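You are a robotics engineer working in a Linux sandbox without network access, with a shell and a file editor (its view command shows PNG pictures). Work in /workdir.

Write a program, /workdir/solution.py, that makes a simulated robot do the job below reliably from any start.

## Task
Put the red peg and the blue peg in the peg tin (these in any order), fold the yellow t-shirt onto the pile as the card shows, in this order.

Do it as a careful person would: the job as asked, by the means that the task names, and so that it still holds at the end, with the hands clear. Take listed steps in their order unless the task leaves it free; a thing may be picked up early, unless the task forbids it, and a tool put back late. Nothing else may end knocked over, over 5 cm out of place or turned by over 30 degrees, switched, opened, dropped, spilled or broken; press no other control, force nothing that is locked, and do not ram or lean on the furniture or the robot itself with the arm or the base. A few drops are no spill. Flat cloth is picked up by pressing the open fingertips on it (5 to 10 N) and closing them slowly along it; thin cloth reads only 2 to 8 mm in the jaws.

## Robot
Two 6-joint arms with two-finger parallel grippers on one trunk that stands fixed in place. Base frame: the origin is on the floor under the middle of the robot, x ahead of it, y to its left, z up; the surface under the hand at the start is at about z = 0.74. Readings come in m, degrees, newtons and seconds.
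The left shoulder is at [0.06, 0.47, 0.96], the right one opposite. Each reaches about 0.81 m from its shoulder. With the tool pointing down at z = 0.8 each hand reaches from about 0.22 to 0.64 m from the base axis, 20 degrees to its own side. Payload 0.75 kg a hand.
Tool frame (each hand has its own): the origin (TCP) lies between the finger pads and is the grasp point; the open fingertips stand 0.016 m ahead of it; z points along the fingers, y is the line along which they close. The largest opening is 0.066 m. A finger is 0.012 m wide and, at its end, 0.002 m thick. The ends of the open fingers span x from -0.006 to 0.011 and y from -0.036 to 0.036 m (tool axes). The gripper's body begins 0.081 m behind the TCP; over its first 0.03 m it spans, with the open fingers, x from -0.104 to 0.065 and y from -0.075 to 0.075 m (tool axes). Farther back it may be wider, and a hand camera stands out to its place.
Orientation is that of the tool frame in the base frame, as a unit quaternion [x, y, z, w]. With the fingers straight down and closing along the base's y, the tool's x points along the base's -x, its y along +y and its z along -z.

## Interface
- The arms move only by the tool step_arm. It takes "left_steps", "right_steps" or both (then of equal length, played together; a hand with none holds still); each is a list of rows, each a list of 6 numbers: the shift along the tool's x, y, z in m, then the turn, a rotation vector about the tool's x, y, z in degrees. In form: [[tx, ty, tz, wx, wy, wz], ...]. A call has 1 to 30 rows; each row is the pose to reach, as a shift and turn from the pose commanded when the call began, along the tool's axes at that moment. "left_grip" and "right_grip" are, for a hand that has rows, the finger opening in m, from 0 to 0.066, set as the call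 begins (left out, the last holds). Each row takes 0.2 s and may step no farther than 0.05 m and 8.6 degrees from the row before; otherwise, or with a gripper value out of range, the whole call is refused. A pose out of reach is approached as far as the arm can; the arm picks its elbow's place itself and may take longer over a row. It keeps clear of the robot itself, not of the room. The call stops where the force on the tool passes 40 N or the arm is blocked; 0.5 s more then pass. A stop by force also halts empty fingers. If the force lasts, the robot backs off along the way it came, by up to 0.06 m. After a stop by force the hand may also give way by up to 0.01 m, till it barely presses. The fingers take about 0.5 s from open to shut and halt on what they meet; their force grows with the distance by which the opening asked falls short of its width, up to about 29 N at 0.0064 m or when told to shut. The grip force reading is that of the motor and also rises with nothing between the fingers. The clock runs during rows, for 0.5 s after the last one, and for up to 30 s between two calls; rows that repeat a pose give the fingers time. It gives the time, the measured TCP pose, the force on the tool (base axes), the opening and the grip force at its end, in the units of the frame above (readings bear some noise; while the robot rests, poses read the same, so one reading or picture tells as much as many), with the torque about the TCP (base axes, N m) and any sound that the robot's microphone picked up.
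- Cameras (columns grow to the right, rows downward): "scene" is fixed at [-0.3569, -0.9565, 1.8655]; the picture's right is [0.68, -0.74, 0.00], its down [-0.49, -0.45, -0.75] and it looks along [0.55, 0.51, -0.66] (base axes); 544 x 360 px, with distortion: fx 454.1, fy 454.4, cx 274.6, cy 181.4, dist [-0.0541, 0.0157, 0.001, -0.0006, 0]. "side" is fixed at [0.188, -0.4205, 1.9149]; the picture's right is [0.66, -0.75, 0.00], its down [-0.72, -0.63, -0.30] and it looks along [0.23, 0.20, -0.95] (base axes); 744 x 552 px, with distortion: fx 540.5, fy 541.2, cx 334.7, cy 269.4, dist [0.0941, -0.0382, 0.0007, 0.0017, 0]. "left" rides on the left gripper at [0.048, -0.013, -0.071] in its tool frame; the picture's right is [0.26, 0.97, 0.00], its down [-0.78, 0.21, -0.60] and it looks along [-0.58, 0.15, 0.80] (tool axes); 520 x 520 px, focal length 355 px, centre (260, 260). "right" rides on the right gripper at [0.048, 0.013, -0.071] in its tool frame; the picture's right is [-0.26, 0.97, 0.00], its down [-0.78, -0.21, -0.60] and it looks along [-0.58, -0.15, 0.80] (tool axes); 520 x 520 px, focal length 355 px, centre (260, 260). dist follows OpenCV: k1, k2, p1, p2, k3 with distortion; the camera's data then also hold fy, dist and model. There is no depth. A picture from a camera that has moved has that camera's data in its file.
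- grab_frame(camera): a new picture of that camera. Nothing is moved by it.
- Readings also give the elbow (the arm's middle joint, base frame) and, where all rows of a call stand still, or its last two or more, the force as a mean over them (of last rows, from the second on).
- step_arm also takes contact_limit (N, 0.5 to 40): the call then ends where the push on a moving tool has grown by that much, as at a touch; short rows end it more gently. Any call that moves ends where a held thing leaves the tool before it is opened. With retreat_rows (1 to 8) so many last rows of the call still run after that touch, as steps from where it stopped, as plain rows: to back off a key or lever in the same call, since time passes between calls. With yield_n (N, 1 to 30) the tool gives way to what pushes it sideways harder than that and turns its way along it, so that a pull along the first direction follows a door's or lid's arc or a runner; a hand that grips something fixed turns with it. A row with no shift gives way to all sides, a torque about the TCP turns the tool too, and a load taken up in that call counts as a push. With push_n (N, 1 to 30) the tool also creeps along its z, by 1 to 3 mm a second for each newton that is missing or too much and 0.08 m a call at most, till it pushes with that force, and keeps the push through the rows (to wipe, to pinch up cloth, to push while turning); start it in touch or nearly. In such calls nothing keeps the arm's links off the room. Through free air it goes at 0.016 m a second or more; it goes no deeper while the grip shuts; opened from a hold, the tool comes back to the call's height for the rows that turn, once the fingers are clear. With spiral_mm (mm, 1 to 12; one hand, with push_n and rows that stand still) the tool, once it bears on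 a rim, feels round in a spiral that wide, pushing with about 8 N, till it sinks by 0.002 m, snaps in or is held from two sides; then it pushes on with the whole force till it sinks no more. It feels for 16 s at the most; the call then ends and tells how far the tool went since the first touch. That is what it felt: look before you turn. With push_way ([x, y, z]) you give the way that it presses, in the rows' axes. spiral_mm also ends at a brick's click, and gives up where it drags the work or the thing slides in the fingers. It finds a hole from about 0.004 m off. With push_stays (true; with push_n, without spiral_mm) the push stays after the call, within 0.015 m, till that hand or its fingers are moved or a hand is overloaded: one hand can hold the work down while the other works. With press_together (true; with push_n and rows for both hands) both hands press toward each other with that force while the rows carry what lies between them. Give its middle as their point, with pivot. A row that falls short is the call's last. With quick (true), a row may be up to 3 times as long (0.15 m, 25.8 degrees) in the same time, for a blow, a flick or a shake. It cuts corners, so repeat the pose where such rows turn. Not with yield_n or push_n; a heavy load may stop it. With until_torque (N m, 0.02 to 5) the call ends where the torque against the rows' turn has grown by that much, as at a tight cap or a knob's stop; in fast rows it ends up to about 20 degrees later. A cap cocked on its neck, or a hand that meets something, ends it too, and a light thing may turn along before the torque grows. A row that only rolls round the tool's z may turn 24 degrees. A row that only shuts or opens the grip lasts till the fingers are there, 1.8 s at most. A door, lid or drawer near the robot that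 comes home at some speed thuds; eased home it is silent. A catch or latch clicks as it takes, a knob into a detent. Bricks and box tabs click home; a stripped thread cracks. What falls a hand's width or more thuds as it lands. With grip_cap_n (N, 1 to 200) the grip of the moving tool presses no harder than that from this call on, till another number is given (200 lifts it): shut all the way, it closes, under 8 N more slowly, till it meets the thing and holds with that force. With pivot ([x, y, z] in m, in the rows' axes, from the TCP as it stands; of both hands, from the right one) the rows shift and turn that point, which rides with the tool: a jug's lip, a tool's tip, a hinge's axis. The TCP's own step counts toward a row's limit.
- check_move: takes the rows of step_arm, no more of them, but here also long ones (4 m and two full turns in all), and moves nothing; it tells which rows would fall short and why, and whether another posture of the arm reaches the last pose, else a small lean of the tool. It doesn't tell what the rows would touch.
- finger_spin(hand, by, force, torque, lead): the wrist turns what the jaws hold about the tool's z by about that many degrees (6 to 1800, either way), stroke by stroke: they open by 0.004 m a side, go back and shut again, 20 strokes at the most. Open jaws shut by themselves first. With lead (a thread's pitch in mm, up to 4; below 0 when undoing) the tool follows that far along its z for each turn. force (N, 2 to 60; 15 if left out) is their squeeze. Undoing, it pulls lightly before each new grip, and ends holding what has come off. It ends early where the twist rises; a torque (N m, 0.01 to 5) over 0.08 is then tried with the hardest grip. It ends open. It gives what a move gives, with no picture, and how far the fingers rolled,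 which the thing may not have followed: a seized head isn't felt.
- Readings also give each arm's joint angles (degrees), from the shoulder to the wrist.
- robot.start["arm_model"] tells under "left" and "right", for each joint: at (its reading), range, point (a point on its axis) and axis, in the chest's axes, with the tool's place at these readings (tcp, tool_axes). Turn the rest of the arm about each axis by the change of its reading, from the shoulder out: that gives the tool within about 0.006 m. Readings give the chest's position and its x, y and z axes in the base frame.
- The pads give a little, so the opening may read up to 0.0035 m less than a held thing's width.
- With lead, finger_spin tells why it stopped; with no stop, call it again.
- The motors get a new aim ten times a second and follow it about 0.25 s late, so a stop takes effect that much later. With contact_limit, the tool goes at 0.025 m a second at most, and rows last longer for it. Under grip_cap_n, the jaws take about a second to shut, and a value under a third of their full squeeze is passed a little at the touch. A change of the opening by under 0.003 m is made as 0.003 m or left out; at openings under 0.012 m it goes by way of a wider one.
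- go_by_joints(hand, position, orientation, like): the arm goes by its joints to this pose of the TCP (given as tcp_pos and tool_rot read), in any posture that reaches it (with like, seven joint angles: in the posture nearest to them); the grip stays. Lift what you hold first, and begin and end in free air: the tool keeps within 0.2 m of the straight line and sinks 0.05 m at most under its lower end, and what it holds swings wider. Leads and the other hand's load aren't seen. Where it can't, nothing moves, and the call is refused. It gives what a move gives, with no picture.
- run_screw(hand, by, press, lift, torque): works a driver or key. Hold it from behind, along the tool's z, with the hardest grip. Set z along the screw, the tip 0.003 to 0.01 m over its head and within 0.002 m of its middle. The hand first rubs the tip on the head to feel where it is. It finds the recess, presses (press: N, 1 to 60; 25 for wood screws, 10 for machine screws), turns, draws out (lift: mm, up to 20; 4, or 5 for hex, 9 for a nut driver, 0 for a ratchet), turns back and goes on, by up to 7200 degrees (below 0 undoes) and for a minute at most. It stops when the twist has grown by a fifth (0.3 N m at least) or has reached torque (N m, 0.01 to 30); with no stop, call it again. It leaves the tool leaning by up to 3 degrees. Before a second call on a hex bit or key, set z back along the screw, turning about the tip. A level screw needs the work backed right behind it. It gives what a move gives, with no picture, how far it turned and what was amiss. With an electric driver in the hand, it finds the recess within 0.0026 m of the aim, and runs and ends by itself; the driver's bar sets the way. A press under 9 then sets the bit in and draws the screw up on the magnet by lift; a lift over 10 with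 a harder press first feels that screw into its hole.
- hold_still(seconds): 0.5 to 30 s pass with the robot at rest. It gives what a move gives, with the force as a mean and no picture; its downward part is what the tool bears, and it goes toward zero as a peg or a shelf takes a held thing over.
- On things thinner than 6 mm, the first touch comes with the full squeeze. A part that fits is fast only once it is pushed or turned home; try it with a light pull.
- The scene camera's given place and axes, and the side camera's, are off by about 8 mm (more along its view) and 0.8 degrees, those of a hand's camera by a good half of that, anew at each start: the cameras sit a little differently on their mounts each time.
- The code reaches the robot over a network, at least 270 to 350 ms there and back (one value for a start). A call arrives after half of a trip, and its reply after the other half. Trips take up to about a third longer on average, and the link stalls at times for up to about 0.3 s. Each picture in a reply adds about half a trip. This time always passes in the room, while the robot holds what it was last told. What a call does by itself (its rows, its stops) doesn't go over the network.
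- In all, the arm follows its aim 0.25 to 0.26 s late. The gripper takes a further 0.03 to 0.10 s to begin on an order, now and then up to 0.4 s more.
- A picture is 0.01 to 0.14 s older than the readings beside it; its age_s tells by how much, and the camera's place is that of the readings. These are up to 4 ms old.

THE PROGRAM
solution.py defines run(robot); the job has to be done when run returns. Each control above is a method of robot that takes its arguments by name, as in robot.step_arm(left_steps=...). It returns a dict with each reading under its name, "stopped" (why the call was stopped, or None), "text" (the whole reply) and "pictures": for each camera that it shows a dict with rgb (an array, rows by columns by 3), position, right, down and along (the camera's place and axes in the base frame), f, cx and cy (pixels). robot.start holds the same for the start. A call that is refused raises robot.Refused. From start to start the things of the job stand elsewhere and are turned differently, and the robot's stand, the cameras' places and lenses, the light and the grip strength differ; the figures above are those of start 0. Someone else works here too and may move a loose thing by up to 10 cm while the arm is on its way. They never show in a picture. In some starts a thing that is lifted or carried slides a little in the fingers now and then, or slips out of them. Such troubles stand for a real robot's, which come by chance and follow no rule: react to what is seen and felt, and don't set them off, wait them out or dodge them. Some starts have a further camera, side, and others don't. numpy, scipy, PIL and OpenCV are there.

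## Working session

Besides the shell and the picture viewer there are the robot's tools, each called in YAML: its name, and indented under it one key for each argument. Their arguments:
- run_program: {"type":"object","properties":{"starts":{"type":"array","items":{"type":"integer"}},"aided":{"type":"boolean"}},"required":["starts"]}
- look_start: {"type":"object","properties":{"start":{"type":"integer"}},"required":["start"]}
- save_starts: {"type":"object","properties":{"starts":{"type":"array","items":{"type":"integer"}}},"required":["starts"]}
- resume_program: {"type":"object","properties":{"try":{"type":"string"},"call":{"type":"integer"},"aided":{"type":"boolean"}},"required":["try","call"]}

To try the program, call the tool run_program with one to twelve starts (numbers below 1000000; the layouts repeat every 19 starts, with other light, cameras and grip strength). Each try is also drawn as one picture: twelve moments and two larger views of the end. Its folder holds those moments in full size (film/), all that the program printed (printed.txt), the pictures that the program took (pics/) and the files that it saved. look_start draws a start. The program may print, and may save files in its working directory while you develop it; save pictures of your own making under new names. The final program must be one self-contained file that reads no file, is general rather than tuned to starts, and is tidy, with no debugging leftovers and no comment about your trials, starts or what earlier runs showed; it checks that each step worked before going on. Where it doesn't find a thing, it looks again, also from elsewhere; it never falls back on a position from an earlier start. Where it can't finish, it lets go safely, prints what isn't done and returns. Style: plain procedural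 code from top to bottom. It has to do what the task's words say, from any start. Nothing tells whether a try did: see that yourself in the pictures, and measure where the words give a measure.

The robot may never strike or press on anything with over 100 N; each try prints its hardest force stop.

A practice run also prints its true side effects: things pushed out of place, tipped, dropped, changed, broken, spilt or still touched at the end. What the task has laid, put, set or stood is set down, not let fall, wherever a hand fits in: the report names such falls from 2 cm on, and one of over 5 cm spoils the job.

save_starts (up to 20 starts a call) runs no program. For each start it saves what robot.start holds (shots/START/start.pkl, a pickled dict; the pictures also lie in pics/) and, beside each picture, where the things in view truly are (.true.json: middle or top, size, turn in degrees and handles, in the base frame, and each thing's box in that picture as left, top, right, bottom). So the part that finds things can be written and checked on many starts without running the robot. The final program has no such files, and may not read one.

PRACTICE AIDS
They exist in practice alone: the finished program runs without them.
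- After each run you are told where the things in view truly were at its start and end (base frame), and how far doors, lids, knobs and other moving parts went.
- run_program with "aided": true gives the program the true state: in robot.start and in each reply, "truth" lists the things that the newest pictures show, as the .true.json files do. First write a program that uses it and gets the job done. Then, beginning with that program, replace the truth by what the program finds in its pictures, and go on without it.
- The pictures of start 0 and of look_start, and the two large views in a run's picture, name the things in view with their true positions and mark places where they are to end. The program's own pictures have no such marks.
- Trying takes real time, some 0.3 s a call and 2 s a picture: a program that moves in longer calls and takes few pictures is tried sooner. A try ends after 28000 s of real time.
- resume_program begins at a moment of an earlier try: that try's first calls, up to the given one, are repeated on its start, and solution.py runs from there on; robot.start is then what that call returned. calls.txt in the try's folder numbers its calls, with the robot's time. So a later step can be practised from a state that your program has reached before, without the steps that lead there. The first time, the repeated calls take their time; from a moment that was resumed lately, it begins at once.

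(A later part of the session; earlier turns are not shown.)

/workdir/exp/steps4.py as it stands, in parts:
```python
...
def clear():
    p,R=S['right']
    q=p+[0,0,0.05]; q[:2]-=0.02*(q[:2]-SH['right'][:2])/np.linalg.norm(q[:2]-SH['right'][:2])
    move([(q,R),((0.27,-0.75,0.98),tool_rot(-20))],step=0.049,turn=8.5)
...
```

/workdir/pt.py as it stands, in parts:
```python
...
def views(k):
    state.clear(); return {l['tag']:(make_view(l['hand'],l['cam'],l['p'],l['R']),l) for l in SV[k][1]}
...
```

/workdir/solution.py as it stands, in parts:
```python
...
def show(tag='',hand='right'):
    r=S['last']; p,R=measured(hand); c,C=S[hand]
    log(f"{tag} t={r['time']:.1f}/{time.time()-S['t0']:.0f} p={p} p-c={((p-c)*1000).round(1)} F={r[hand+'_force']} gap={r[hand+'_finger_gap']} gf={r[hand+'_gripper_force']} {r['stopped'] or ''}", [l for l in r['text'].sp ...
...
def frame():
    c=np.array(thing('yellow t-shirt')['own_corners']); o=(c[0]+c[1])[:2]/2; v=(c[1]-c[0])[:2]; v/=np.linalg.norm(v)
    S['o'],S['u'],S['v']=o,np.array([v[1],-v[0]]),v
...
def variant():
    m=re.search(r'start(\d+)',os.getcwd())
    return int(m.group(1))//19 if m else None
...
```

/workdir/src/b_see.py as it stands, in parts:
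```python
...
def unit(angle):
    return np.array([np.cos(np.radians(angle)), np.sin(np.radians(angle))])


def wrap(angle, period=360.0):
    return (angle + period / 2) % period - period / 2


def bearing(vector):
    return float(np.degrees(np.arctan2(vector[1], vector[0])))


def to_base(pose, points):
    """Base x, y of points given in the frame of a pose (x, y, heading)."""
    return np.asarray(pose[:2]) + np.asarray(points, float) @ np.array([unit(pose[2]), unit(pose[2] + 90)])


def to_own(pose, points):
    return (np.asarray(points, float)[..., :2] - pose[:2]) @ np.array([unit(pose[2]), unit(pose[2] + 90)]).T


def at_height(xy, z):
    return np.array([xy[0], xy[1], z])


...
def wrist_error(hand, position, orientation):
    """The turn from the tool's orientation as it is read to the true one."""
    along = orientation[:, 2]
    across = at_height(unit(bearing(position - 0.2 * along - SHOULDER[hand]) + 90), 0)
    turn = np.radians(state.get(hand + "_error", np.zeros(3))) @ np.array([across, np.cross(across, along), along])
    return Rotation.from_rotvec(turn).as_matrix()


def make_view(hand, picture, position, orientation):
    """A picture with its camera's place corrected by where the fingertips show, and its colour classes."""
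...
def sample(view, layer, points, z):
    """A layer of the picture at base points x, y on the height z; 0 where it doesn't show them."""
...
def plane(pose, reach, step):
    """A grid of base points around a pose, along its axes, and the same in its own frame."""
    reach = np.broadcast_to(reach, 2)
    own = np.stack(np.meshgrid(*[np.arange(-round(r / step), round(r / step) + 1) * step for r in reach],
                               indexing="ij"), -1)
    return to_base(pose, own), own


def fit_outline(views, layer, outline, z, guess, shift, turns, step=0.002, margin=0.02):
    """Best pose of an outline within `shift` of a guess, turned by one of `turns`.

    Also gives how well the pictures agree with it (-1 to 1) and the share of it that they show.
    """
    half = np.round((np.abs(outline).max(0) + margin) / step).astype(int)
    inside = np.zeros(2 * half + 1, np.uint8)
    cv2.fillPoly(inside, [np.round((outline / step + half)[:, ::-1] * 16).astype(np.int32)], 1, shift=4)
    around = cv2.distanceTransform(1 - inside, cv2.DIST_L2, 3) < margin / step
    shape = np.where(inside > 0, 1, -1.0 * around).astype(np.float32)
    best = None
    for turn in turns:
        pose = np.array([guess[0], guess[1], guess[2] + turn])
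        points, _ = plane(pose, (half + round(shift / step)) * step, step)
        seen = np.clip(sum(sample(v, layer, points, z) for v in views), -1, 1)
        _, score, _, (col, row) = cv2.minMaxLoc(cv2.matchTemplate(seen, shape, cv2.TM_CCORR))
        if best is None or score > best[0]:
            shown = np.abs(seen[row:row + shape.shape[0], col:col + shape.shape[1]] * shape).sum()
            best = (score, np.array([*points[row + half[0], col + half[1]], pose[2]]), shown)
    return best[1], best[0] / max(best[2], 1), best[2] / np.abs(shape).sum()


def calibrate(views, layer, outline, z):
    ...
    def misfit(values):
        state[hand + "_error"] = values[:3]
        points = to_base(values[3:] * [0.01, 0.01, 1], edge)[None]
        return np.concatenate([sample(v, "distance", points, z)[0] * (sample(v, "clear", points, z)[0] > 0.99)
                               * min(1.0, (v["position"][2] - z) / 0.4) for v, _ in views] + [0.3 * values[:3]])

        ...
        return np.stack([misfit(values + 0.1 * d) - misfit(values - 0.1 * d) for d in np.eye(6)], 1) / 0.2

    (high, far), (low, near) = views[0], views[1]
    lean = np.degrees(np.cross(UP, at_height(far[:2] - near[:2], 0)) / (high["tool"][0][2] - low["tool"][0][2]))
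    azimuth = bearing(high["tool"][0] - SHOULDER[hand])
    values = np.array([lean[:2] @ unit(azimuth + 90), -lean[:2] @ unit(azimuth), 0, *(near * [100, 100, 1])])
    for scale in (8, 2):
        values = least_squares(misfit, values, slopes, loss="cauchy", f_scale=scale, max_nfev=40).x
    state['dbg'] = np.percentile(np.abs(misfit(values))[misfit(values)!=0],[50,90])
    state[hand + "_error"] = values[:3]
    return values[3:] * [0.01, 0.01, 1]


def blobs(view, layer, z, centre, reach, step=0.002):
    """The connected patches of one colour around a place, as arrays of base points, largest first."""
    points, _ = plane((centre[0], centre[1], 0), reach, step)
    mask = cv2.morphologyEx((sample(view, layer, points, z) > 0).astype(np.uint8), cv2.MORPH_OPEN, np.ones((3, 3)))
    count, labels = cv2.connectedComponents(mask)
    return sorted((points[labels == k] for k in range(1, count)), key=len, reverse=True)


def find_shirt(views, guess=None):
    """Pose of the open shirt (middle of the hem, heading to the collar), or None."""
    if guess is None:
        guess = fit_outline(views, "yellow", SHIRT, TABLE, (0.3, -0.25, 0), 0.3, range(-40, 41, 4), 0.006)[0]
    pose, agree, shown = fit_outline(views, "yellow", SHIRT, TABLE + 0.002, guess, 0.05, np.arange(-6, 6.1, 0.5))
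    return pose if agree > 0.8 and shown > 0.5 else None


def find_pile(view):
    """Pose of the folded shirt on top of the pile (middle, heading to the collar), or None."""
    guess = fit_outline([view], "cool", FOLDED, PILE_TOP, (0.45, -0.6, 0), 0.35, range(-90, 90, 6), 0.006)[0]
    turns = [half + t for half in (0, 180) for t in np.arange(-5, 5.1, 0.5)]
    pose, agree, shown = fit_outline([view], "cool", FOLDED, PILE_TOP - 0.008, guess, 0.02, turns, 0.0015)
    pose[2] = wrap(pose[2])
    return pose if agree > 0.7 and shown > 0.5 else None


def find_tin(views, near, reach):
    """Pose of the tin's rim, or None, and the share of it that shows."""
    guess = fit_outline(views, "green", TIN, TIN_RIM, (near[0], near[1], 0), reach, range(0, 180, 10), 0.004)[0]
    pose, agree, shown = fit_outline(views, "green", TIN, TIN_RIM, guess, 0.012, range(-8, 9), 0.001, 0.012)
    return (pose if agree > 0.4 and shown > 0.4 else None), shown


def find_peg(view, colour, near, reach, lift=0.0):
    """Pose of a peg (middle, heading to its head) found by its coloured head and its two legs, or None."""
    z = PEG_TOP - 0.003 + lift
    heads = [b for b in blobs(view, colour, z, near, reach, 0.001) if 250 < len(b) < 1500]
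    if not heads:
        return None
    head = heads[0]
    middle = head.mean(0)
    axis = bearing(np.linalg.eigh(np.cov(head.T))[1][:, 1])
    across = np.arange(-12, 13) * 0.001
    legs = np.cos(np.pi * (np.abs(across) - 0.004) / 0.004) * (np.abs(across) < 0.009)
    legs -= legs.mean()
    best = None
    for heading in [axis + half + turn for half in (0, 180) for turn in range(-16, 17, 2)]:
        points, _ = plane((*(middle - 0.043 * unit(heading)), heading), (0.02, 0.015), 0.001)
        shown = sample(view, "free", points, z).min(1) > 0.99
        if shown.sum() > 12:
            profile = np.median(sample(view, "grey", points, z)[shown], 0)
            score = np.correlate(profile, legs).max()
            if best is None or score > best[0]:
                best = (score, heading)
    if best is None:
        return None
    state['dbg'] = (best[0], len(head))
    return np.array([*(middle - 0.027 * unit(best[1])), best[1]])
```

View /workdir/v/a.png

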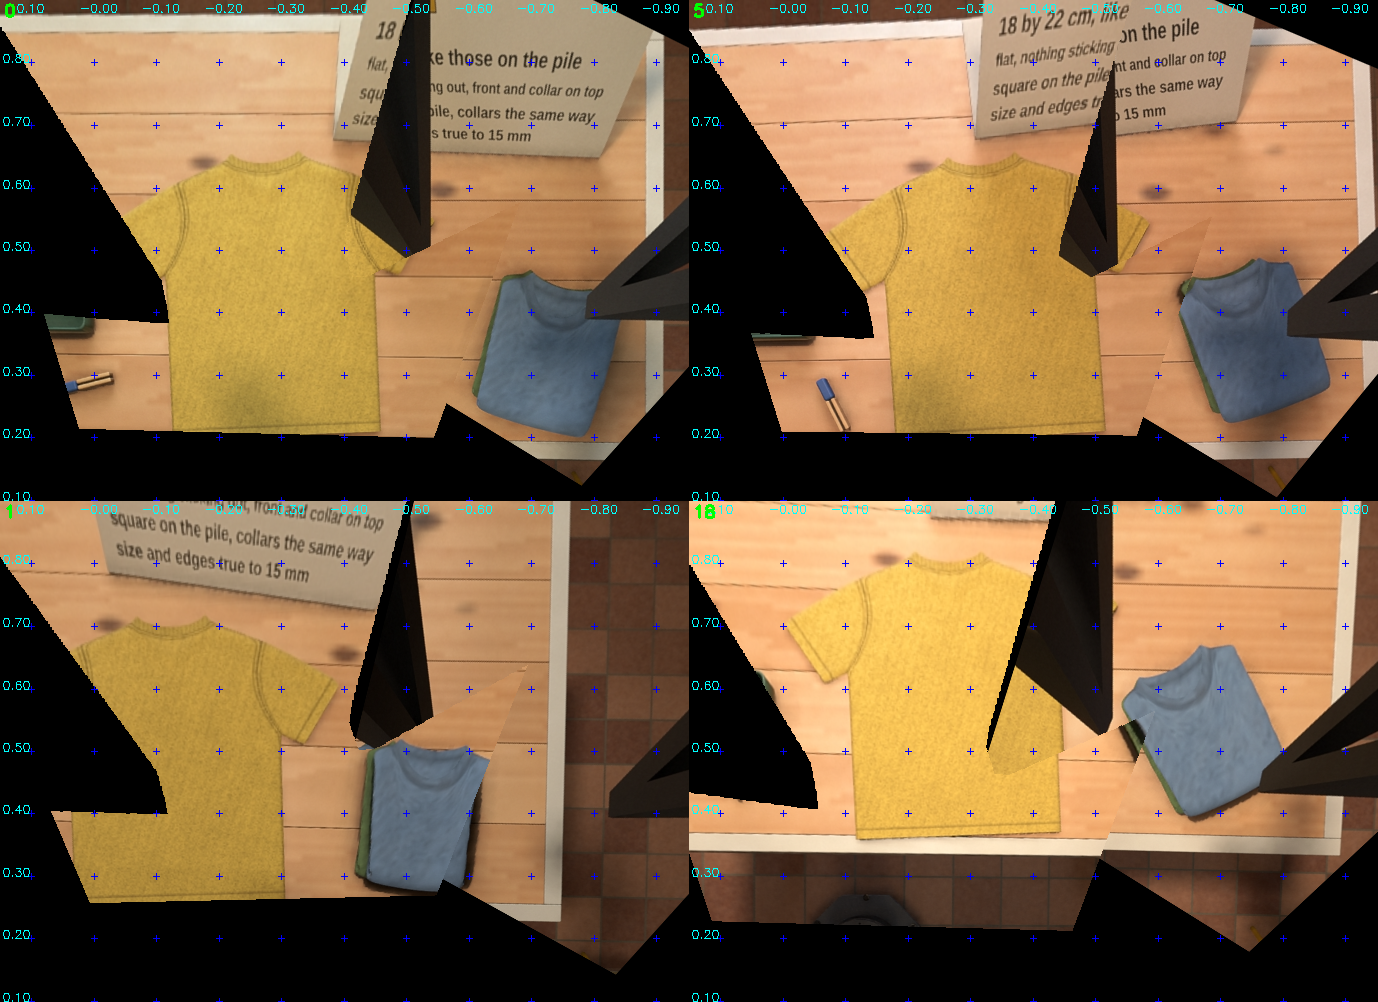

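```bash
cd /workdir; cat > src/c_move.py <<'E'


# ---------------------------------------------------------------- arms

def facing(heading, tilt=0.0, roll=0.0):
    """Fingers down, closing across the heading; tilt swings their tips toward the heading."""
    return (Rotation.from_euler("ZY", [heading, -tilt], degrees=True).as_matrix() @ np.diag([-1.0, 1, -1])
            @ Rotation.from_euler("z", roll, degrees=True).as_matrix())


def leaning(orientation, direction, angle):
    """The same orientation with the fingertips swung toward a direction."""
    return Rotation.from_rotvec(np.radians(angle) * at_height(unit(direction - 90), 0)).as_matrix() @ orientation


def between(first, second, share):
    return first @ Rotation.from_rotvec(Rotation.from_matrix(first.T @ second).as_rotvec() * share).as_matrix()


def tips_at(point, orientation):
    """The tool's pose that puts the middle between its fingertips at a point."""
    return np.asarray(point, float) - TIP * orientation[:, 2], orientation


def as_read(hand, position, orientation):
    return position, wrist_error(hand, position, orientation).T @ orientation


def joint_angles(hand, position, orientation):
    """Shoulder, elbow and wrist pitch for a pose as it is read."""
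    upper, fore = 0.3059, 0.3
    wrist = position - 0.2 * orientation[:, 2] - SHOULDER[hand]
    radius = np.hypot(wrist[0], wrist[1])
    elbow = np.arccos(np.clip((wrist @ wrist - upper ** 2 - fore ** 2) / (2 * upper * fore), -1, 1))
    shoulder = np.arctan2(radius, wrist[2]) - np.arctan2(fore * np.sin(elbow), upper + fore * np.cos(elbow))
    forearm = at_height(wrist[:2] / radius * np.sin(shoulder + elbow), np.cos(shoulder + elbow))
    return np.degrees([shoulder, elbow, np.arccos(forearm @ orientation[:, 2])]) + [-11.3, 11.3, 0]


def feasible(hand, position, orientation):
    """Whether the arm reaches a pose with the gripper's body clear of the robot's stand."""
    shoulder, elbow, wrist = joint_angles(hand, *as_read(hand, position, orientation))
    body = np.array([(x, y, -0.081) for x in (-0.104, 0.065) for y in (-0.075, 0.075)]) @ orientation.T + position
    return shoulder < 68.5 and elbow > 20 and wrist < 122 and bool(np.all((body[:, 0] > 0.173) | (body[:, 2] > 0.92)))


def upright(hand, points, heading, roll=0.0):
    """The least tilted orientation at a heading with which the fingertips reach all the points."""
    for tilt in range(0, 46, 2):
        orientation = facing(heading, tilt, roll)
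        if all(feasible(hand, *tips_at(p, orientation)) for p in points):
            break
    return orientation


def reading(hand):
    reply = state["reply"]
    return np.array(reply[hand + "_tcp_pos"]), Rotation.from_quat(reply[hand + "_tool_rot"]).as_matrix()


def aim(hand):
    """The pose last commanded."""
    position, orientation = state[hand]
    return position, wrist_error(hand, position, orientation) @ orientation


def gap(hand):
    return state["reply"][hand + "_finger_gap"]


def move(hand, poses, step=0.045, grip=None, hold=0):
    """Takes the tool through poses, slowly where its joints have far to go.  Tells whether it got there."""
    rows = [state[hand]]
    for pose in poses:
        (p0, r0), (p1, r1) = rows[-1], as_read(hand, *pose)
        shares = np.linspace(0, 1, 21)
        joints = np.array([joint_angles(hand, p0 + (p1 - p0) * s, between(r0, r1, s)) for s in shares])
        least = max(np.linalg.norm(p1 - p0) / step, np.degrees(Rotation.from_matrix(r0.T @ r1).magnitude()) / 8.4) / 20
        cost = np.concatenate([[0], np.cumsum(np.maximum(np.abs(np.diff(joints[:, :2], axis=0)).max(1) / 8, least + 1e-9))])
        count = max(1, int(np.ceil(cost[-1] - 1e-6)))
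        rows += [(p0 + (p1 - p0) * s, between(r0, r1, s))
                 for s in np.interp(np.linspace(0, cost[-1], count + 1)[1:], cost, shares)]
    rows = (rows[1:] or rows) + rows[-1:] * hold
    for first in range(0, len(rows), 30):
        p0, r0 = state[hand]
        order = {hand + "_steps": [[*(r0.T @ (p - p0)).tolist(),
                                    *Rotation.from_matrix(r0.T @ r).as_rotvec(degrees=True).tolist()]
                                   for p, r in rows[first:first + 30]]}
        if grip is not None:
            order[hand + "_grip"] = float(grip)
        reply = state["reply"] = state["robot"].step_arm(**order)
        if reply["stopped"] or "out of reach" in reply["text"]:
            state[hand] = reading(hand)
            return False
        state[hand] = rows[first:first + 30][-1]
    return True


def travel(hand, position, orientation, grip=OPEN):
    """Goes to a pose by a way that stays well over the table and what is on it."""
    here, turned = aim(hand)
    safe = TABLE + 0.12
    way = []
    if np.linalg.norm((position - here)[:2]) > 0.05 or position[2] > safe:
        if here[2] < safe - 0.01:
            way.append((at_height(here[:2] - 0.02 * unit(bearing(here - SHOULDER[hand])), safe), turned))
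        if position[2] < safe - 0.01:
            way.append((at_height(position, safe), orientation))
    if not move(hand, way + [(position, orientation)], grip=grip):
        move(hand, [(position, orientation)], step=0.025, grip=grip)


def lag(hand):
    """How far the tool is short of its command, sideways."""
    return at_height(state[hand][0] - reading(hand)[0], 0)


def preload(point, force):
    """How far below a surface the right hand has to aim to press on it with this force."""
    return force * np.sum((point[:2] - SHOULDER["right"][:2]) ** 2) / 210


def take_picture(hand):
    reply = state["reply"] = {**state["reply"], **state["robot"].grab_frame(camera=hand)}
    return make_view(hand, reply["pictures"][hand], *reading(hand))


def look(hand, point, distance, heading=None):
    """Aims the hand's camera at a point, as nearly from above as the arm allows, and takes a picture."""
    heading = bearing(point - SHOULDER[hand]) if heading is None else heading
    offset = np.array([0.048 - 0.44 * distance, (0.013 - 0.115 * distance) * MIRROR[hand], 0.89 * distance - 0.071])
    for tilt in range(-20, 50, 3):
        orientation = facing(heading, tilt)
        if feasible(hand, point - orientation @ offset, orientation):
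            break
    travel(hand, point - orientation @ offset, orientation)
    return take_picture(hand)


def hover(hand, point, orientation, height=0.06):
    """Holds the open fingertips over a point and takes a picture."""
    travel(hand, *tips_at(point + UP * height, orientation))
    return take_picture(hand)
E
cat > src/d_pegs.py <<'E'


# ---------------------------------------------------------------- pegs

PEG_AREA = ((0.44, 0.12), (0.25, 0.36))         # middle and half size of the left hand's part of the table
PEG_LOOKOUTS = [(0.38, 0.15), (0.36, 0.0), (0.38, 0.28), (0.33, -0.1), (0.52, 0.1), (0.3, 0.1), (0.52, 0.3)]


def grip_over(point, axis, like=None):
    """An orientation of the left hand that closes across an axis at a point; None if out of reach."""
    outward = bearing(point - SHOULDER["left"])
    middle = outward if like is None else outward + np.clip(wrap(like - outward), -60, 60)
    heading = middle + wrap(axis - middle, 180)
    for angle in range(0, 31, 3):
        for direction in (outward, 180):
            orientation = leaning(facing(heading), direction, angle)
            if all(feasible("left", *tips_at(point + UP * z, orientation)) for z in (-0.004, 0.07)):
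                return orientation
    return None


def heading_of(orientation):
    return bearing(orientation[:, 1]) - 90


def locate_tin(hint=None):
    """Finds the tin from above, then from close by.  Gives its pose and the close view, or None."""
    for spot in ([] if hint is None else [hint[:2]]) + PEG_LOOKOUTS:
        tin = find_tin([look("left", at_height(spot, TABLE), 0.4)], PEG_AREA[0], 0.33)
        for _ in range(3):
            orientation = None if tin is None else grip_over(at_height(tin, TIN_RIM), tin[2])
            if orientation is None:
                break
            view = hover("left", at_height(tin[:2] + 0.035 * orientation[:2, 0], TIN_RIM), orientation, 0.07)
            before, tin = tin, find_tin([view], tin, 0.12)
            if tin is not None and np.linalg.norm(tin[:2] - before[:2]) < 0.025:
                return tin, view
    return None


def in_tin(view, colour, tin):
    return any(len(head) > 60 and np.all(np.abs(to_own(tin, head.mean(0))) < (0.066, 0.033))
               for head in blobs(view, colour, PEG_TOP + 0.002, tin, 0.1, 0.001))


def locate_peg(colour, hint=None):
    """Finds a peg from above, then from just over it.  Gives its pose, or None."""
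    for spot in ([] if hint is None else [hint[:2]]) + PEG_LOOKOUTS:
        peg = find_peg(look("left", at_height(spot, TABLE), 0.38), colour, *PEG_AREA)
        for _ in range(3):
            orientation = None if peg is None else grip_over(at_height(peg, TABLE), peg[2])
            if orientation is None:
                break
            view = hover("left", at_height(peg[:2] + 0.025 * unit(heading_of(orientation) + 180), TABLE), orientation, 0.065)
            before, peg = peg, find_peg(view, colour, peg, 0.15)
            if peg is not None and np.linalg.norm(peg[:2] - before[:2]) < 0.02:
                return peg
    return None


def lower_to(point, orientation, grip=None):
    """Brings the left hand's fingertips down to a point, allowing for how the arm trails its command."""
    move("left", [tips_at(point + UP * 0.04, orientation)], step=0.03, grip=grip)
    trail = state["left"][0] - reading("left")[0]
    move("left", [tips_at(point + UP * 0.02 + 0.7 * trail, orientation)], step=0.015)
    trail = 0.3 * trail + 0.7 * (state["left"][0] - reading("left")[0])
    move("left", [tips_at(point + trail, orientation)], step=0.01)


def holds_peg():
    return 0.008 < gap("left") < 0.022


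def carry_peg(peg, tin, side):
    """Takes a peg by its middle and lays it along one side of the tin.  Gives the place where that ended."""
    grasp = grip_over(at_height(peg, TABLE), peg[2], heading_of(aim("left")[1]))
    if grasp is None:
        return peg
    lower_to(at_height(peg, TABLE + 0.003), grasp, grip=0.042)
    move("left", [], grip=0.0, hold=2)
    slot = at_height(to_base(tin, (0, 0.011 * side)), TABLE + 0.009)
    release = grip_over(slot, tin[2], heading_of(grasp))
    if holds_peg() and release is not None:
        dip = 0.045 * abs((release @ grasp.T @ at_height(unit(peg[2]), 0))[2])
        high = TIN_RIM + 0.015 + dip
        move("left", [tips_at(at_height(peg, high), grasp)], step=0.02)
        if holds_peg():
            move("left", [tips_at(at_height(slot, high), release)], step=0.03)
        if holds_peg():
            lower_to(slot + UP * dip, release)
            move("left", [], grip=gap("left") + 0.011, hold=1)
    position, orientation = aim("left")
    move("left", [], grip=max(gap("left"), 0.026))
    move("left", [(position + UP * 0.06, orientation)], step=0.02)
    return position


def put_pegs_in_tin():
    """Gives the colours of the pegs that are not seen in the tin at the end."""
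    missing, tin, hints = ["red", "blue"], None, {}
    for attempt in range(9):
        found = locate_tin(tin)
        if found is None:
            break
        tin, view = found
        if attempt == 0:
            above = look("left", at_height(tin, TABLE), 0.42)
            seeming = find_tin([above], tin, 0.08)
            if seeming is not None:
                tin = calibrate([(above, seeming), (view, tin)], "green", TIN, TIN_RIM)
        missing = [colour for colour in ("red", "blue") if not in_tin(view, colour, tin)]
        if not missing or attempt == 8:
            break
        colour = missing[attempt // 3 % len(missing)]
        peg = locate_peg(colour, hints.get(colour))
        if peg is not None:
            others = blobs(view, "blue" if colour == "red" else "red", PEG_TOP, tin, 0.06, 0.001)
            side = -np.sign(to_own(tin, others[0].mean(0))[1]) if others and len(missing) == 1 else 1
            hints[colour] = carry_peg(peg, tin, side)
    return missing
E
python3 - <<'E'
s=open('/workdir/src/b_see.py').read()
s=s.replace('''def find_tin(views, near, reach):
    """Pose of the tin's rim, or None, and the share of it that shows."""''','''def find_tin(views, near, reach):
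    """Pose of the tin's rim, or None."""''').replace("return (pose if agree > 0.4 and shown > 0.4 else None), shown","return pose if agree > 0.4 and shown > 0.4 else None")
s=s.replace('''    if best is None:
        return None
    state['dbg'] = (best[0], len(head))
    return np.array([*(middle - 0.027 * unit(best[1])), best[1]])''','''    if best is None or best[0] < 1.0:
        return None
    return np.array([*(middle - 0.027 * unit(best[1])), best[1]])''').replace("near, reach, lift=0.0)","near, reach)").replace("PEG_TOP - 0.003 + lift","PEG_TOP - 0.003")
s=s.replace("    state['dbg'] = np.percentile(np.abs(misfit(values))[misfit(values)!=0],[50,90])\n","")
s=s.replace("def fit_outline(views, layer, outline, z, guess, shift, turns, step=0.002, margin=0.02):","def fit_outline(views, layer, outline, z, guess, shift, turns, step=0.002, margin=0.02, left_of=-1.0):")
s=s.replace('''    Also gives how well the pictures''','''    Only its part left of `left_of` counts.  Also gives how well the pictures''')
s=s.replace('''    best = None
    for turn in turns:''','''    shape[:, (np.arange(shape.shape[1]) - half[1]) * step < left_of] = 0
    best = None
    for turn in turns:''')
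s=s.replace('''def find_shirt(views, guess=None):
    """Pose of the open shirt (middle of the hem, heading to the collar), or None."""
    if guess is None:
        guess = fit_outline(views, "yellow", SHIRT, TABLE, (0.3, -0.25, 0), 0.3, range(-40, 41, 4), 0.006)[0]
    pose, agree, shown = fit_outline(views, "yellow", SHIRT, TABLE + 0.002, guess, 0.05, np.arange(-6, 6.1, 0.5))
''','''def find_shirt(view, left_of=-1.0):
    """Pose of the open shirt or of its left part (middle of the hem, heading to the collar), or None."""
    pose = (0.3, -0.25, 0)
    for shift, turns, step in ((0.3, range(-40, 41, 4), 0.006), (0.03, np.arange(-5, 5.1, 0.5), 0.002)):
        pose, agree, shown = fit_outline([view], "yellow", SHIRT, TABLE + 0.002, pose, shift, turns, step, 0.03, left_of)
''')
s=s.replace('''def find_pile(''','''def measure_cloth(view, z, guess):
    """The rectangle round the yellow cloth near a pose: its middle and heading, its size, and the cloth's points."""
    patches = blobs(view, "yellow", z, guess, 0.32)
    if not patches or len(patches[0]) < 3000:
        return None
    best = None
    for heading in guess[2] + np.arange(-30, 30.1, 0.5):
        low, high = np.percentile(to_own(np.array([0, 0, heading]), patches[0]), (1, 99), axis=0)
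        if best is None or np.prod(high - low) < np.prod(best[1]):
            best = np.array([*to_base((0, 0, heading), (low + high) / 2), heading]), high - low
    return best[0], best[1] / 0.98, patches[0]


def edge_offset(view, point, outward, z):
    """How far beyond a point, in the direction `outward`, the yellow cloth ends; None if that doesn't show."""
    points, own = plane((point[0], point[1], outward), (0.045, 0.015), 0.001)
    profile = sample(view, "yellow", points, z).mean(1)
    end = int(np.argmax(np.cumsum(profile)))
    return own[end, 0, 0] if profile[:end].sum() > 5 and profile[end:].sum() < -5 else None


def find_pile(''')
open('/workdir/src/b_see.py','w').write(s)
E
cat > src/e_shirt.py <<'E'


# ---------------------------------------------------------------- shirt

HALF_WIDTH = 0.093                              # where the sides are folded, from the shirt's middle
SLEEVE_GRIP = np.array([0.317, 0.209])          # the place pinched on the left sleeve
SLEEVE_ANGLE = 27.3
HEM_END = 0.365


def on(pose, u, v, height=0.0):
    """The base point over a place given in a pose's frame."""
    return at_height(to_base(pose, (u, v)), TABLE + height)


def way(heading):
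    return at_height(unit(heading), 0)


def arc(start, end, first, last, rise, count):
    """Fingertip poses along a half ellipse from one point to another."""
    shares = np.linspace(0, 1, count + 1)[1:]
    return [tips_at(start + (end - start) * (1 - np.cos(np.pi * s)) / 2 + UP * rise * np.sin(np.pi * s),
                    between(first, last, (1 - np.cos(np.pi * s)) / 2)) for s in shares]


def let_go(shift, opening):
    """Opens the right hand a little and brushes the fingers off the cloth."""
    position, orientation = aim("right")
    move("right", [(position, orientation), (position + shift, orientation)], step=0.011, grip=opening)
    position, orientation = aim("right")
    move("right", [(position + UP * 0.03, orientation)], step=0.03)


def survey(pose, u, distance):
    return look("right", on(pose, u, 0), distance, pose[2] + 8)


def sleeve_stance(shirt, side):
    """The point between the open fingertips for the pinch of a sleeve, and the hand's orientation there."""
    middle = on(shirt, SLEEVE_GRIP[0], SLEEVE_GRIP[1] * side) + 0.02 * way(shirt[2] + (90 + SLEEVE_ANGLE) * side)
    return middle, upright("right", [middle - UP * 0.012, middle + UP * 0.06], shirt[2] + SLEEVE_ANGLE * side)


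def locate_shirt():
    """Finds the open shirt, and calibrates the right wrist on it."""
    for spot in ((0.42, -0.25), (0.45, -0.1), (0.45, -0.4), (0.55, -0.25)):
        shirt = find_shirt(look("right", at_height(spot, TABLE), 0.5, 12))
        if shirt is not None:
            close = hover("right", *sleeve_stance(shirt, -1), 0.08)
            near = fit_outline([close], "yellow", SHIRT, TABLE + 0.002, shirt, 0.08, [0])[0]
            left = look("right", on(near, 0.26, 0.19), 0.3)
            above = survey(near, 0.2, 0.48)
            far = find_shirt(above)
            if far is not None:
                return calibrate([(above, far), (close, near), (left, None)], "yellow", SHIRT, TABLE + 0.002)
    return None


def locate_pile():
    """Finds the pile from above, then from nearer."""
    for spot in ((0.44, -0.66), (0.44, -0.52), (0.5, -0.8), (0.58, -0.6)):
        pile = find_pile(look("right", at_height(spot, TABLE), 0.42))
        if pile is not None:
            pile = find_pile(look("right", at_height(pile, PILE_TOP), 0.3, pile[2] + 5))
        if pile is not None:
            return pile
    return None


def fold_side(shirt, side):
    """Pinches a sleeve's end and lays it on the shirt's middle; the whole side follows.  side: 1 left, -1 right."""
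    for _ in range(3):
        view = hover("right", *sleeve_stance(shirt, side))
        seen = fit_outline([view], "yellow", SHIRT, TABLE + 0.002, shirt, 0.03, [0])[0]
        middle, first = sleeve_stance(seen, side)
        inward = 0.02 * way(shirt[2] - (90 - SLEEVE_ANGLE) * side)
        move("right", [tips_at(middle + UP * z, first) for z in (0.025, 0.012)], step=0.03, grip=0.04)
        pressed = middle + 0.7 * lag("right") - UP * 0.008
        move("right", [tips_at(p, first) for p in (pressed, pressed, pressed + inward)], step=0.007, hold=1)
        move("right", [], grip=0.0, hold=3)
        if gap("right") > 0.0012:
            break
        let_go(UP * 0.02, 0.04)
    else:
        return False
    reach = SLEEVE_GRIP[1] - HALF_WIDTH
    end = on(seen, SLEEVE_GRIP[0], (HALF_WIDTH - reach + 0.02) * side, 0.017)
    last = upright("right", [end + 0.02 * way(shirt[2])], shirt[2] - SLEEVE_ANGLE * side)
    beyond = end + 0.018 * way(shirt[2]) + UP * 0.007
    move("right", arc(middle + inward + UP * 0.008, beyond, first, last, 0.4 * reach, 8) + [tips_at(end, last)], step=0.02)
    held = gap("right") > 0.0012
    let_go(0.03 * way(shirt[2] - 90 * side) + UP * 0.004, 0.02)
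    return held


def slide(pose, goal, u, v, height):
    """Lays the open fingertips on the cloth at (u, v) and slides it over the table from one pose to another."""
    start, end = on(pose, u, v, height), on(goal, u, v, height)
    first, last = upright("right", [start, start + UP * 0.05], pose[2]), upright("right", [end], goal[2])
    travel("right", *tips_at(start + UP * 0.045, first))
    move("right", [tips_at(start, first)], step=0.012)
    end = end + 0.008 * (end - start) / max(np.linalg.norm(end - start), 0.02)
    move("right", [tips_at(end, last)], step=0.02, hold=1)
    move("right", [tips_at(end + UP * 0.045, last)], step=0.025)


def working_place(shirt, pile):
    """Where the half folded shirt should lie so that its left sleeve and its hem are within reach."""
    goal = shirt.copy()
    goal[0] = max(goal[0], 0.25)
    corners = to_base(pile, FOLDED)
    while (np.linalg.norm(to_base(goal, SLEEVE_GRIP) - SHOULDER["right"][:2]) > 0.625
           and to_own(goal, corners)[:, 1].max() < -HALF_WIDTH - 0.06):
        goal[1] -= 0.005
    return goal


def pinch_edge(edge, inward, orientation, opening, force, follow, stages):
    """With one finger on the table just outside an edge and one on the cloth, scoops up all its layers.

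    Gives how far inside the edge the fingers have closed.
    """
    outside = 0.012
    across = orientation[:, 1] * -np.sign(orientation[:, 1] @ inward)

    def stance(width, height):
        advance = (opening - width) * -(across @ inward) * follow - outside
        return tips_at(edge + trail + inward * advance + UP * height - across * width / 2, orientation)

    trail, depth = np.zeros(3), preload(edge, force)
    move("right", [stance(opening, 0.035)], grip=opening)
    trail = 0.7 * lag("right")
    move("right", [stance(opening, -depth)], step=0.012, hold=1)
    for width in opening * np.array(stages):
        move("right", [stance(width, -depth)], step=0.02, grip=width)
    move("right", [stance(0.008, -depth)], step=0.02, grip=0.0, hold=2)
    return (opening - 0.008) * -(across @ inward) * follow - outside


def close_edge(edge, outward, orientation, z):
    """Looks at an edge of the cloth from just over it and gives where it really is."""
    view = hover("right", edge - 0.015 * way(outward), orientation, 0.065)
    offset = edge_offset(view, edge, outward, z)
    return edge if offset is None else edge + offset * way(outward)


def fold_hem_up(strip, length):
    """Pinches the hem's middle and takes it in a high arc to the shoulders."""
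    first = facing(strip[2], 1, -90)
    for _ in range(3):
        hem = close_edge(on(strip, -length / 2, 0, 0.001), strip[2] + 180, first, TABLE + 0.004)
        depth = pinch_edge(hem, way(strip[2]), first, 0.05, 7, 0.8, [0.5])
        if gap("right") > 0.002:
            break
        let_go(UP * 0.02, 0.05)
    else:
        return False
    end = hem + way(strip[2]) * (HEM_END + 0.025 - depth) + UP * 0.03
    last = upright("right", [end + 0.03 * way(strip[2])], strip[2], -90)
    move("right", arc(hem + way(strip[2]) * depth + UP * 0.007, end, first, last, 0.19, 10), step=0.03)
    held = gap("right") > 0.002
    let_go(0.03 * way(strip[2]) + UP * 0.008, 0.025)
    return held


OPT = dict(du=0.02, dist=0.3, a1=35, high=0.18, back=0.0, extra=0.015, bulge=1.0, mode="hang", step=0.025)


def turning_place(pile, table_edge):
    """Where the folded shirt should lie before it is turned over: square with the pile, on its left."""
    goal = np.array([*to_base(pile, (0, OPT["dist"])), pile[2]])
    goal[0] += max(0.0, table_edge - to_base(goal, FOLDED)[:, 0].min())
    return goal


def turn_onto_pile(packet, width, pile):
    """Pinches the folded shirt's left edge, swings it up and over, and lays it down across the pile."""
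    grip = OPT["du"]
    first = leaning(facing(packet[2]), packet[2] - 90, 20)
    for _ in range(3):
        edge = close_edge(on(packet, grip, width / 2, 0.001), packet[2] + 90, first, TABLE + 0.008)
        depth = pinch_edge(edge, way(packet[2] - 90), first, OPEN, 8, 0.7, [0.66, 0.36])
        if gap("right") > 0.004:
            break
        let_go(UP * 0.02, OPEN)
    else:
        return False
    span = width - depth
    level = facing(packet[2])
    last = leaning(facing(pile[2]), pile[2] + 90, OPT["a1"])
    pivot = edge + way(packet[2] - 90) * width
    path = [tips_at(pivot + span * (way(packet[2] + 90) * np.cos(a) + UP * np.sin(a)) + UP * 0.005, between(first, level, a / np.pi * 2))
            for a in np.radians([15, 30, 45, 60, 75, 90])]
    end = on(pile, grip, depth - width / 2 - OPT["extra"], 0.06)
    hinge = on(pile, grip, width / 2 + OPT["back"], 0.06)
    top = PILE_TOP + OPT["high"]
    middle = leaning(facing(pile[2]), pile[2] + 90, OPT["a1"] / 3)
    path += [tips_at(at_height((pivot + hinge) / 2, top), between(level, middle, 0.5)), tips_at(at_height(hinge, top), middle)]
    path += [tips_at(hinge + (end - hinge) * np.sin(a) + UP * (top - end[2]) * np.cos(a) ** OPT["bulge"], between(middle, last, a / np.pi * 2))
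             for a in np.radians([15, 30, 45, 60, 75, 89.9])]
    move("right", path, step=OPT["step"])
    held = gap("right") > 0.002
    let_go(way(pile[2] - 90) * (depth + 0.015) + UP * 0.01, 0.035)
    return held


def fold_shirt():
    """Gives None when the shirt lies folded on the pile, else what is amiss."""
    shirt = locate_shirt()
    if shirt is None:
        return "the t-shirt was not found"
    pile = locate_pile()
    if pile is None:
        return "the pile was not found"
    table_edge = shirt[0] - 0.02

    if not fold_side(shirt, -1):
        return "the right sleeve could not be held"
    for attempt in range(3):
        shirt = find_shirt(survey(shirt, 0.22, 0.45), -0.04)
        if shirt is None:
            return "the t-shirt lost its shape in the first fold"
        goal = working_place(shirt, pile)
        if np.linalg.norm(goal[:2] - shirt[:2]) < 0.025 or attempt == 2:
            break
        slide(shirt, goal, 0.24, -0.04, -0.002)
        shirt = goal
    if not fold_side(shirt, 1):
        return "the left sleeve could not be held"

    strip = np.array([*to_base(shirt, (0.22, 0)), shirt[2]])
    for attempt in range(3):
        found = measure_cloth(survey(strip, 0, 0.45), TABLE + 0.006, strip)
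        if found is None:
            return "the t-shirt was lost from sight"
        strip, size, _ = found
        short = 0.25 - on(strip, -size[0] / 2, 0)[0]
        if short < 0.006 or attempt == 2:
            break
        slide(strip, strip + [short, 0, 0], 0, 0, 0.0)
    if not fold_hem_up(strip, size[0]):
        return "the hem could not be held"

    packet = np.array([*to_base(strip, (0.11, 0)), strip[2]])
    goal = turning_place(pile, table_edge)
    for attempt in range(3):
        found = measure_cloth(survey(packet, 0, 0.36), TABLE + 0.012, packet)
        if found is None:
            return "the t-shirt was lost from sight"
        packet, size, _ = found
        if (np.linalg.norm(goal[:2] - packet[:2]) < 0.03 and abs(goal[2] - packet[2]) < 10) or attempt == 2:
            break
        slide(packet, goal, 0, 0, 0.006)
        packet = goal
    pile = find_pile(look("right", at_height(pile, PILE_TOP), 0.3, pile[2] + 5))
    if pile is None:
        pile = locate_pile()
    if not turn_onto_pile(packet, size[1], pile):
        return "the folded t-shirt could not be held"
    found = measure_cloth(look("right", at_height(pile, PILE_TOP), 0.36, pile[2] + 5), PILE_TOP + 0.012, pile)
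    return None


def run(robot):
    state.clear()
    state.update(robot=robot, reply=robot.start)
    for hand in SHOULDER:
        state[hand] = reading(hand)
    travel("right", np.array([0.36, -0.45, 1.08]), facing(0))
    for colour in put_pegs_in_tin():
        print("Not done: the", colour, "peg is not in the tin.")
    travel("left", np.array([0.33, 0.4, 1.05]), facing(0))
    problem = fold_shirt()
    if problem:
        print("Not done:", problem + ".")
E
cat > src/z_dev.py <<'E'


# ---- development hooks
import os, re, time, pickle
np.set_printoptions(precision=4, suppress=True, linewidth=200)
K = int(re.search(r'start(\d+)', os.getcwd()).group(1)) if 'start' in os.getcwd() else 0
def log(*a):
    with open('log.txt', 'a') as f: print(*a, file=f)
def _short(x):
    if isinstance(x, dict): return 'view'
    if isinstance(x, (tuple, list)): return '(' + ','.join(_short(y) for y in x) + ')' if len(x) < 6 else '[..]'
    if isinstance(x, np.ndarray): return str(x.round(3)) if x.size <= 3 else '#'
    return f'{x:.4f}' if isinstance(x, float) else str(x)
def _trace(name):
    f = globals()[name]
    def g(*a, **k):
        r = f(*a, **k); log(f"{state['reply']['time']:.1f} #{state.get('calls',0)} {name}{_short(a)} -> {_short(r)}"); return r
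    globals()[name] = g
_move = move
def move(hand, poses, **k):
    r = _move(hand, poses, **k); y = state['reply']; p = reading(hand)[0]
    log(f"      mv t={y['time']:.1f} #{state.get('calls',0)} p={p} d={((p-state[hand][0])*1000).round().astype(int)} F={y[hand+'_force']} gap={gap(hand)}", '' if r else 'STOP ' + str(y['stopped']) + ' '.join(l for l in y['text'].split('\n') if 'out of reach' in l), [l for l in y['text'].split('\n') if 'sound' in l.lower() or 'heard' in l] or '')
    return r
def dump(view, pose, reach, z, tag, outl=()):
    pts, own = plane(pose, reach, 0.001); im = sample(view, 'rgb', pts, z).copy()
    for o, c in outl:
        q = (to_own(np.array(pose), o) - own[0, 0]) / 0.001; cv2.polylines(im, [np.round(q[:, ::-1] * 16).astype(np.int32)], True, c, 1, cv2.LINE_AA, shift=4)
    state['n'] = state.get('n', 0) + 1; cv2.imwrite(f"o{state['n']:02d}_{tag}.png", im[::-1, ::-1, ::-1])
_mc = measure_cloth
def measure_cloth(view, z, guess):
    r = _mc(view, z, guess)
    if r is not None:
        box = to_base(r[0], np.array([(1, 1), (1, -1), (-1, -1), (-1, 1)]) * r[1] / 2)
        if z > PILE_TOP:
            dump(view, guess, (0.17, 0.15), z, 'final', [(box, (255, 0, 0)), (to_base(guess, FOLDED), (0, 0, 255))]); log('FINAL', (to_own(guess, r[0]) * 1000).round(), round(r[0][2] - guess[2], 1), (r[1] * 1000).round(), round(len(r[2]) * 4e-6 / np.prod(r[1]), 3))
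        elif r[1][0] > 0.33: dump(view, r[0], (0.25, 0.15), z, 'strip', [(box, (255, 0, 0))])
        else: dump(view, r[0], (0.17, 0.15), z, 'packet', [(box, (255, 0, 0))])
    return r
_fs = find_shirt
def find_shirt(view, left_of=-1.0):
    r = _fs(view, left_of)
    if left_of > -1 and r is not None: dump(view, (*to_base(r, (0.22, 0.06)), r[2]), (0.25, 0.22), TABLE + .003, 'half', [(to_base(r, SHIRT), (255, 0, 0))])
    return r
_cal = calibrate
def calibrate(views, *a):
    r = _cal(views, *a); log('ERR', views[0][0]['hand'], state[views[0][0]['hand'] + '_error']); return r
for _n in 'find_tin find_peg in_tin carry_peg calibrate find_shirt find_pile fold_side slide measure_cloth edge_offset pinch_edge fold_hem_up turn_onto_pile'.split(): _trace(_n)
class _Count:
    def __init__(s, r): s.r = r; s.start = r.start; s.Refused = r.Refused
    def step_arm(s, **k): state['calls'] = state.get('calls', 0) + 1; return s.r.step_arm(**k)
    def grab_frame(s, **k): state['calls'] = state.get('calls', 0) + 1; return s.r.grab_frame(**k)
_run = run
def run(robot):
    if 'variant' in globals(): variant()
    _run(_Count(robot))
E
cat > build.sh <<'E'
#!/bin/bash
# build.sh [variant file] : dev build;  build.sh final : clean build
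cd /workdir
if [ "$1" = final ]; then cat src/[a-e]_*.py > solution.py; else cat src/[a-e]_*.py src/z_dev.py $1 > solution.py; fi
python3 -c "import ast;ast.parse(open('solution.py').read())" && wc -l solution.py
E
chmod +x build.sh; ./build.sh; python3 -c "
import solution as s,numpy as np
print(s.leaning(s.facing(0),-90,20)[:,2], s.leaning(s.facing(0),0,20)[:,2], s.facing(0,20)[:,2], s.heading_of(s.facing(33)))
from scipy.spatial.transform import Rotation as R
print((R.from_rotvec(np.radians(-20)*np.array([1,0,0])).as_matrix()@s.facing(0))[:,2])
print(s.joint_angles('right',np.array([0.3588, -0.2134, 1.0556]),s.facing(0)))
"
```

```text
868 solution.py
[ 0.     -0.342  -0.9397] [ 0.342   0.     -0.9397] [ 0.342   0.     -0.9397] 33.000000000000014
[ 0.     -0.342  -0.9397]
[ 6.5748 82.5722 90.853 ]
```

run_program:
  starts: [0,1,2,18]

```text
start 0: the program ran to its end; ended at 226 s after 124 calls; force stops 0; side effects: none; picture: runs/014_start0/film.png
truly, at the start (base frame, m): red peg middle [0.324, 0.203, 0.748], turned -159.0 degrees; wash tin top [0.395, 0.07, 0.744], turned -90.0 degrees; blue peg middle [0.28, 0.014, 0.748], turned 105.0 degrees; yellow t-shirt middle [0.431, -0.28, 0.742], its own corners (two of the hem, then the upper outer ends) [[0.209, -0.458, 0.742], [0.191, -0.126, 0.742], [0.533, -0.022, 0.743], [0.559, -0.526, 0.743]], the middle of its top edge [0.634, -0.269, 0.742], 100% lying open; peg tin middle [0.395, 0.07, 0.757], turned -90.0 degrees
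truly, at the end (base frame, m): red peg middle [0.369, 0.07, 0.752], turned -93.0 degrees; wash tin top [0.393, 0.069, 0.744], turned -93.0 degrees; blue peg middle [0.398, 0.068, 0.752], turned 87.0 degrees; yellow t-shirt middle [0.336, -0.727, 0.793], its own corners (two of the hem, then the upper outer ends) [[0.474, -0.623, 0.742], [0.321, -0.798, 0.778], [0.353, -0.729, 0.787], [0.334, -0.774, 0.797]], the middle of its top edge [0.43, -0.781, 0.795], 32% lying open; folded blue t-shirt middle [0.344, -0.709, 0.771], turned -105.0 degrees; folded green t-shirt middle [0.354, -0.709, 0.75], turned -108.0 degrees

start 1: the program ran to its end; ended at 205 s after 117 calls; force stops 0; side effects: none; picture: runs/014_start1/film.png
truly, at the start (base frame, m): red peg middle [0.322, 0.293, 0.748], turned -81.0 degrees; wash tin top [0.445, 0.22, 0.744], turned -90.0 degrees; blue peg middle [0.41, 0.106, 0.748], turned 21.0 degrees; yellow t-shirt middle [0.481, -0.13, 0.742], its own corners (two of the hem, then the upper outer ends) [[0.259, -0.308, 0.742], [0.241, 0.024, 0.742], [0.583, 0.128, 0.743], [0.609, -0.376, 0.743]], the middle of its top edge [0.684, -0.119, 0.742], 100% lying open; peg tin middle [0.445, 0.22, 0.757], turned -90.0 degrees
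truly, at the end (base frame, m): red peg middle [0.43, 0.254, 0.752], turned -86.0 degrees; wash tin top [0.439, 0.252, 0.744], turned -87.0 degrees; blue peg middle [0.45, 0.215, 0.77], turned 92.0 degrees; yellow t-shirt middle [0.368, -0.535, 0.793], its own corners (two of the hem, then the upper outer ends) [[0.5, -0.422, 0.754], [0.367, -0.624, 0.745], [0.388, -0.514, 0.787], [0.368, -0.585, 0.798]], the middle of its top edge [0.451, -0.57, 0.796], 30% lying open; folded blue t-shirt middle [0.393, -0.515, 0.771], turned -94.0 degrees; folded green t-shirt middle [0.402, -0.515, 0.75], turned -97.0 degrees; peg tin middle [0.439, 0.252, 0.757], turned -87.0 degrees

start 2: the program ran to its end; ended at 218 s after 122 calls; force stops 0; side effects: none; picture: runs/014_start2/film.png
truly, at the start (base frame, m): red peg middle [0.291, 0.068, 0.748], turned -33.0 degrees; wash tin top [0.445, 0.12, 0.744], turned -90.0 degrees; blue peg middle [0.454, 0.281, 0.748], turned 5.0 degrees; yellow t-shirt middle [0.481, -0.23, 0.742], its own corners (two of the hem, then the upper outer ends) [[0.259, -0.408, 0.742], [0.241, -0.076, 0.742], [0.583, 0.028, 0.743], [0.609, -0.476, 0.743]], the middle of its top edge [0.684, -0.219, 0.742], 100% lying open; peg tin middle [0.445, 0.12, 0.757], turned -90.0 degrees
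truly, at the end (base frame, m): red peg middle [0.419, 0.121, 0.752], turned -90.0 degrees; wash tin top [0.442, 0.121, 0.744], turned -89.0 degrees; blue peg middle [0.449, 0.117, 0.752], turned 90.0 degrees; yellow t-shirt middle [0.366, -0.676, 0.79], its own corners (two of the hem, then the upper outer ends) [[0.481, -0.522, 0.761], [0.392, -0.726, 0.747], [0.374, -0.69, 0.786], [0.371, -0.719, 0.791]], the middle of its top edge [0.454, -0.707, 0.796], 30% lying open; folded blue t-shirt middle [0.379, -0.637, 0.771], turned -93.0 degrees; folded green t-shirt middle [0.389, -0.637, 0.75], turned -96.0 degrees; peg tin middle [0.442, 0.121, 0.757], turned -89.0 degrees

start 18: the program ran to its end; ended at 160 s after 105 calls; force stops 0; side effects: none; picture: runs/014_start18/film.png
truly, at the start (base frame, m): red peg middle [0.46, 0.207, 0.748], turned 180.0 degrees; wash tin top [0.545, 0.07, 0.744], turned -90.0 degrees; blue peg middle [0.437, 0.078, 0.748], turned 42.0 degrees; yellow t-shirt middle [0.581, -0.279, 0.742], its own corners (two of the hem, then the upper outer ends) [[0.359, -0.458, 0.742], [0.341, -0.125, 0.742], [0.683, -0.021, 0.743], [0.709, -0.525, 0.743]], the middle of its top edge [0.784, -0.269, 0.742], 100% lying open; peg tin middle [0.545, 0.07, 0.757], turned -90.0 degrees
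truly, at the end (base frame, m): red peg middle [0.542, 0.078, 0.752], turned 89.0 degrees; wash tin top [0.54, 0.075, 0.744], turned -90.0 degrees; blue peg middle [0.525, 0.062, 0.752], turned 88.0 degrees; yellow t-shirt middle [0.588, -0.323, 0.745], its own corners (two of the hem, then the upper outer ends) [[0.368, -0.413, 0.746], [0.369, -0.177, 0.742], [0.702, -0.11, 0.741], [0.7, -0.309, 0.756]], the middle of its top edge [0.784, -0.353, 0.742], 77% lying open; peg tin middle [0.54, 0.075, 0.757], turned -90.0 degrees; folding card middle [0.951, -0.447, 0.873], turned -89.0 degrees
Not done: the left sleeve could not be held.
```

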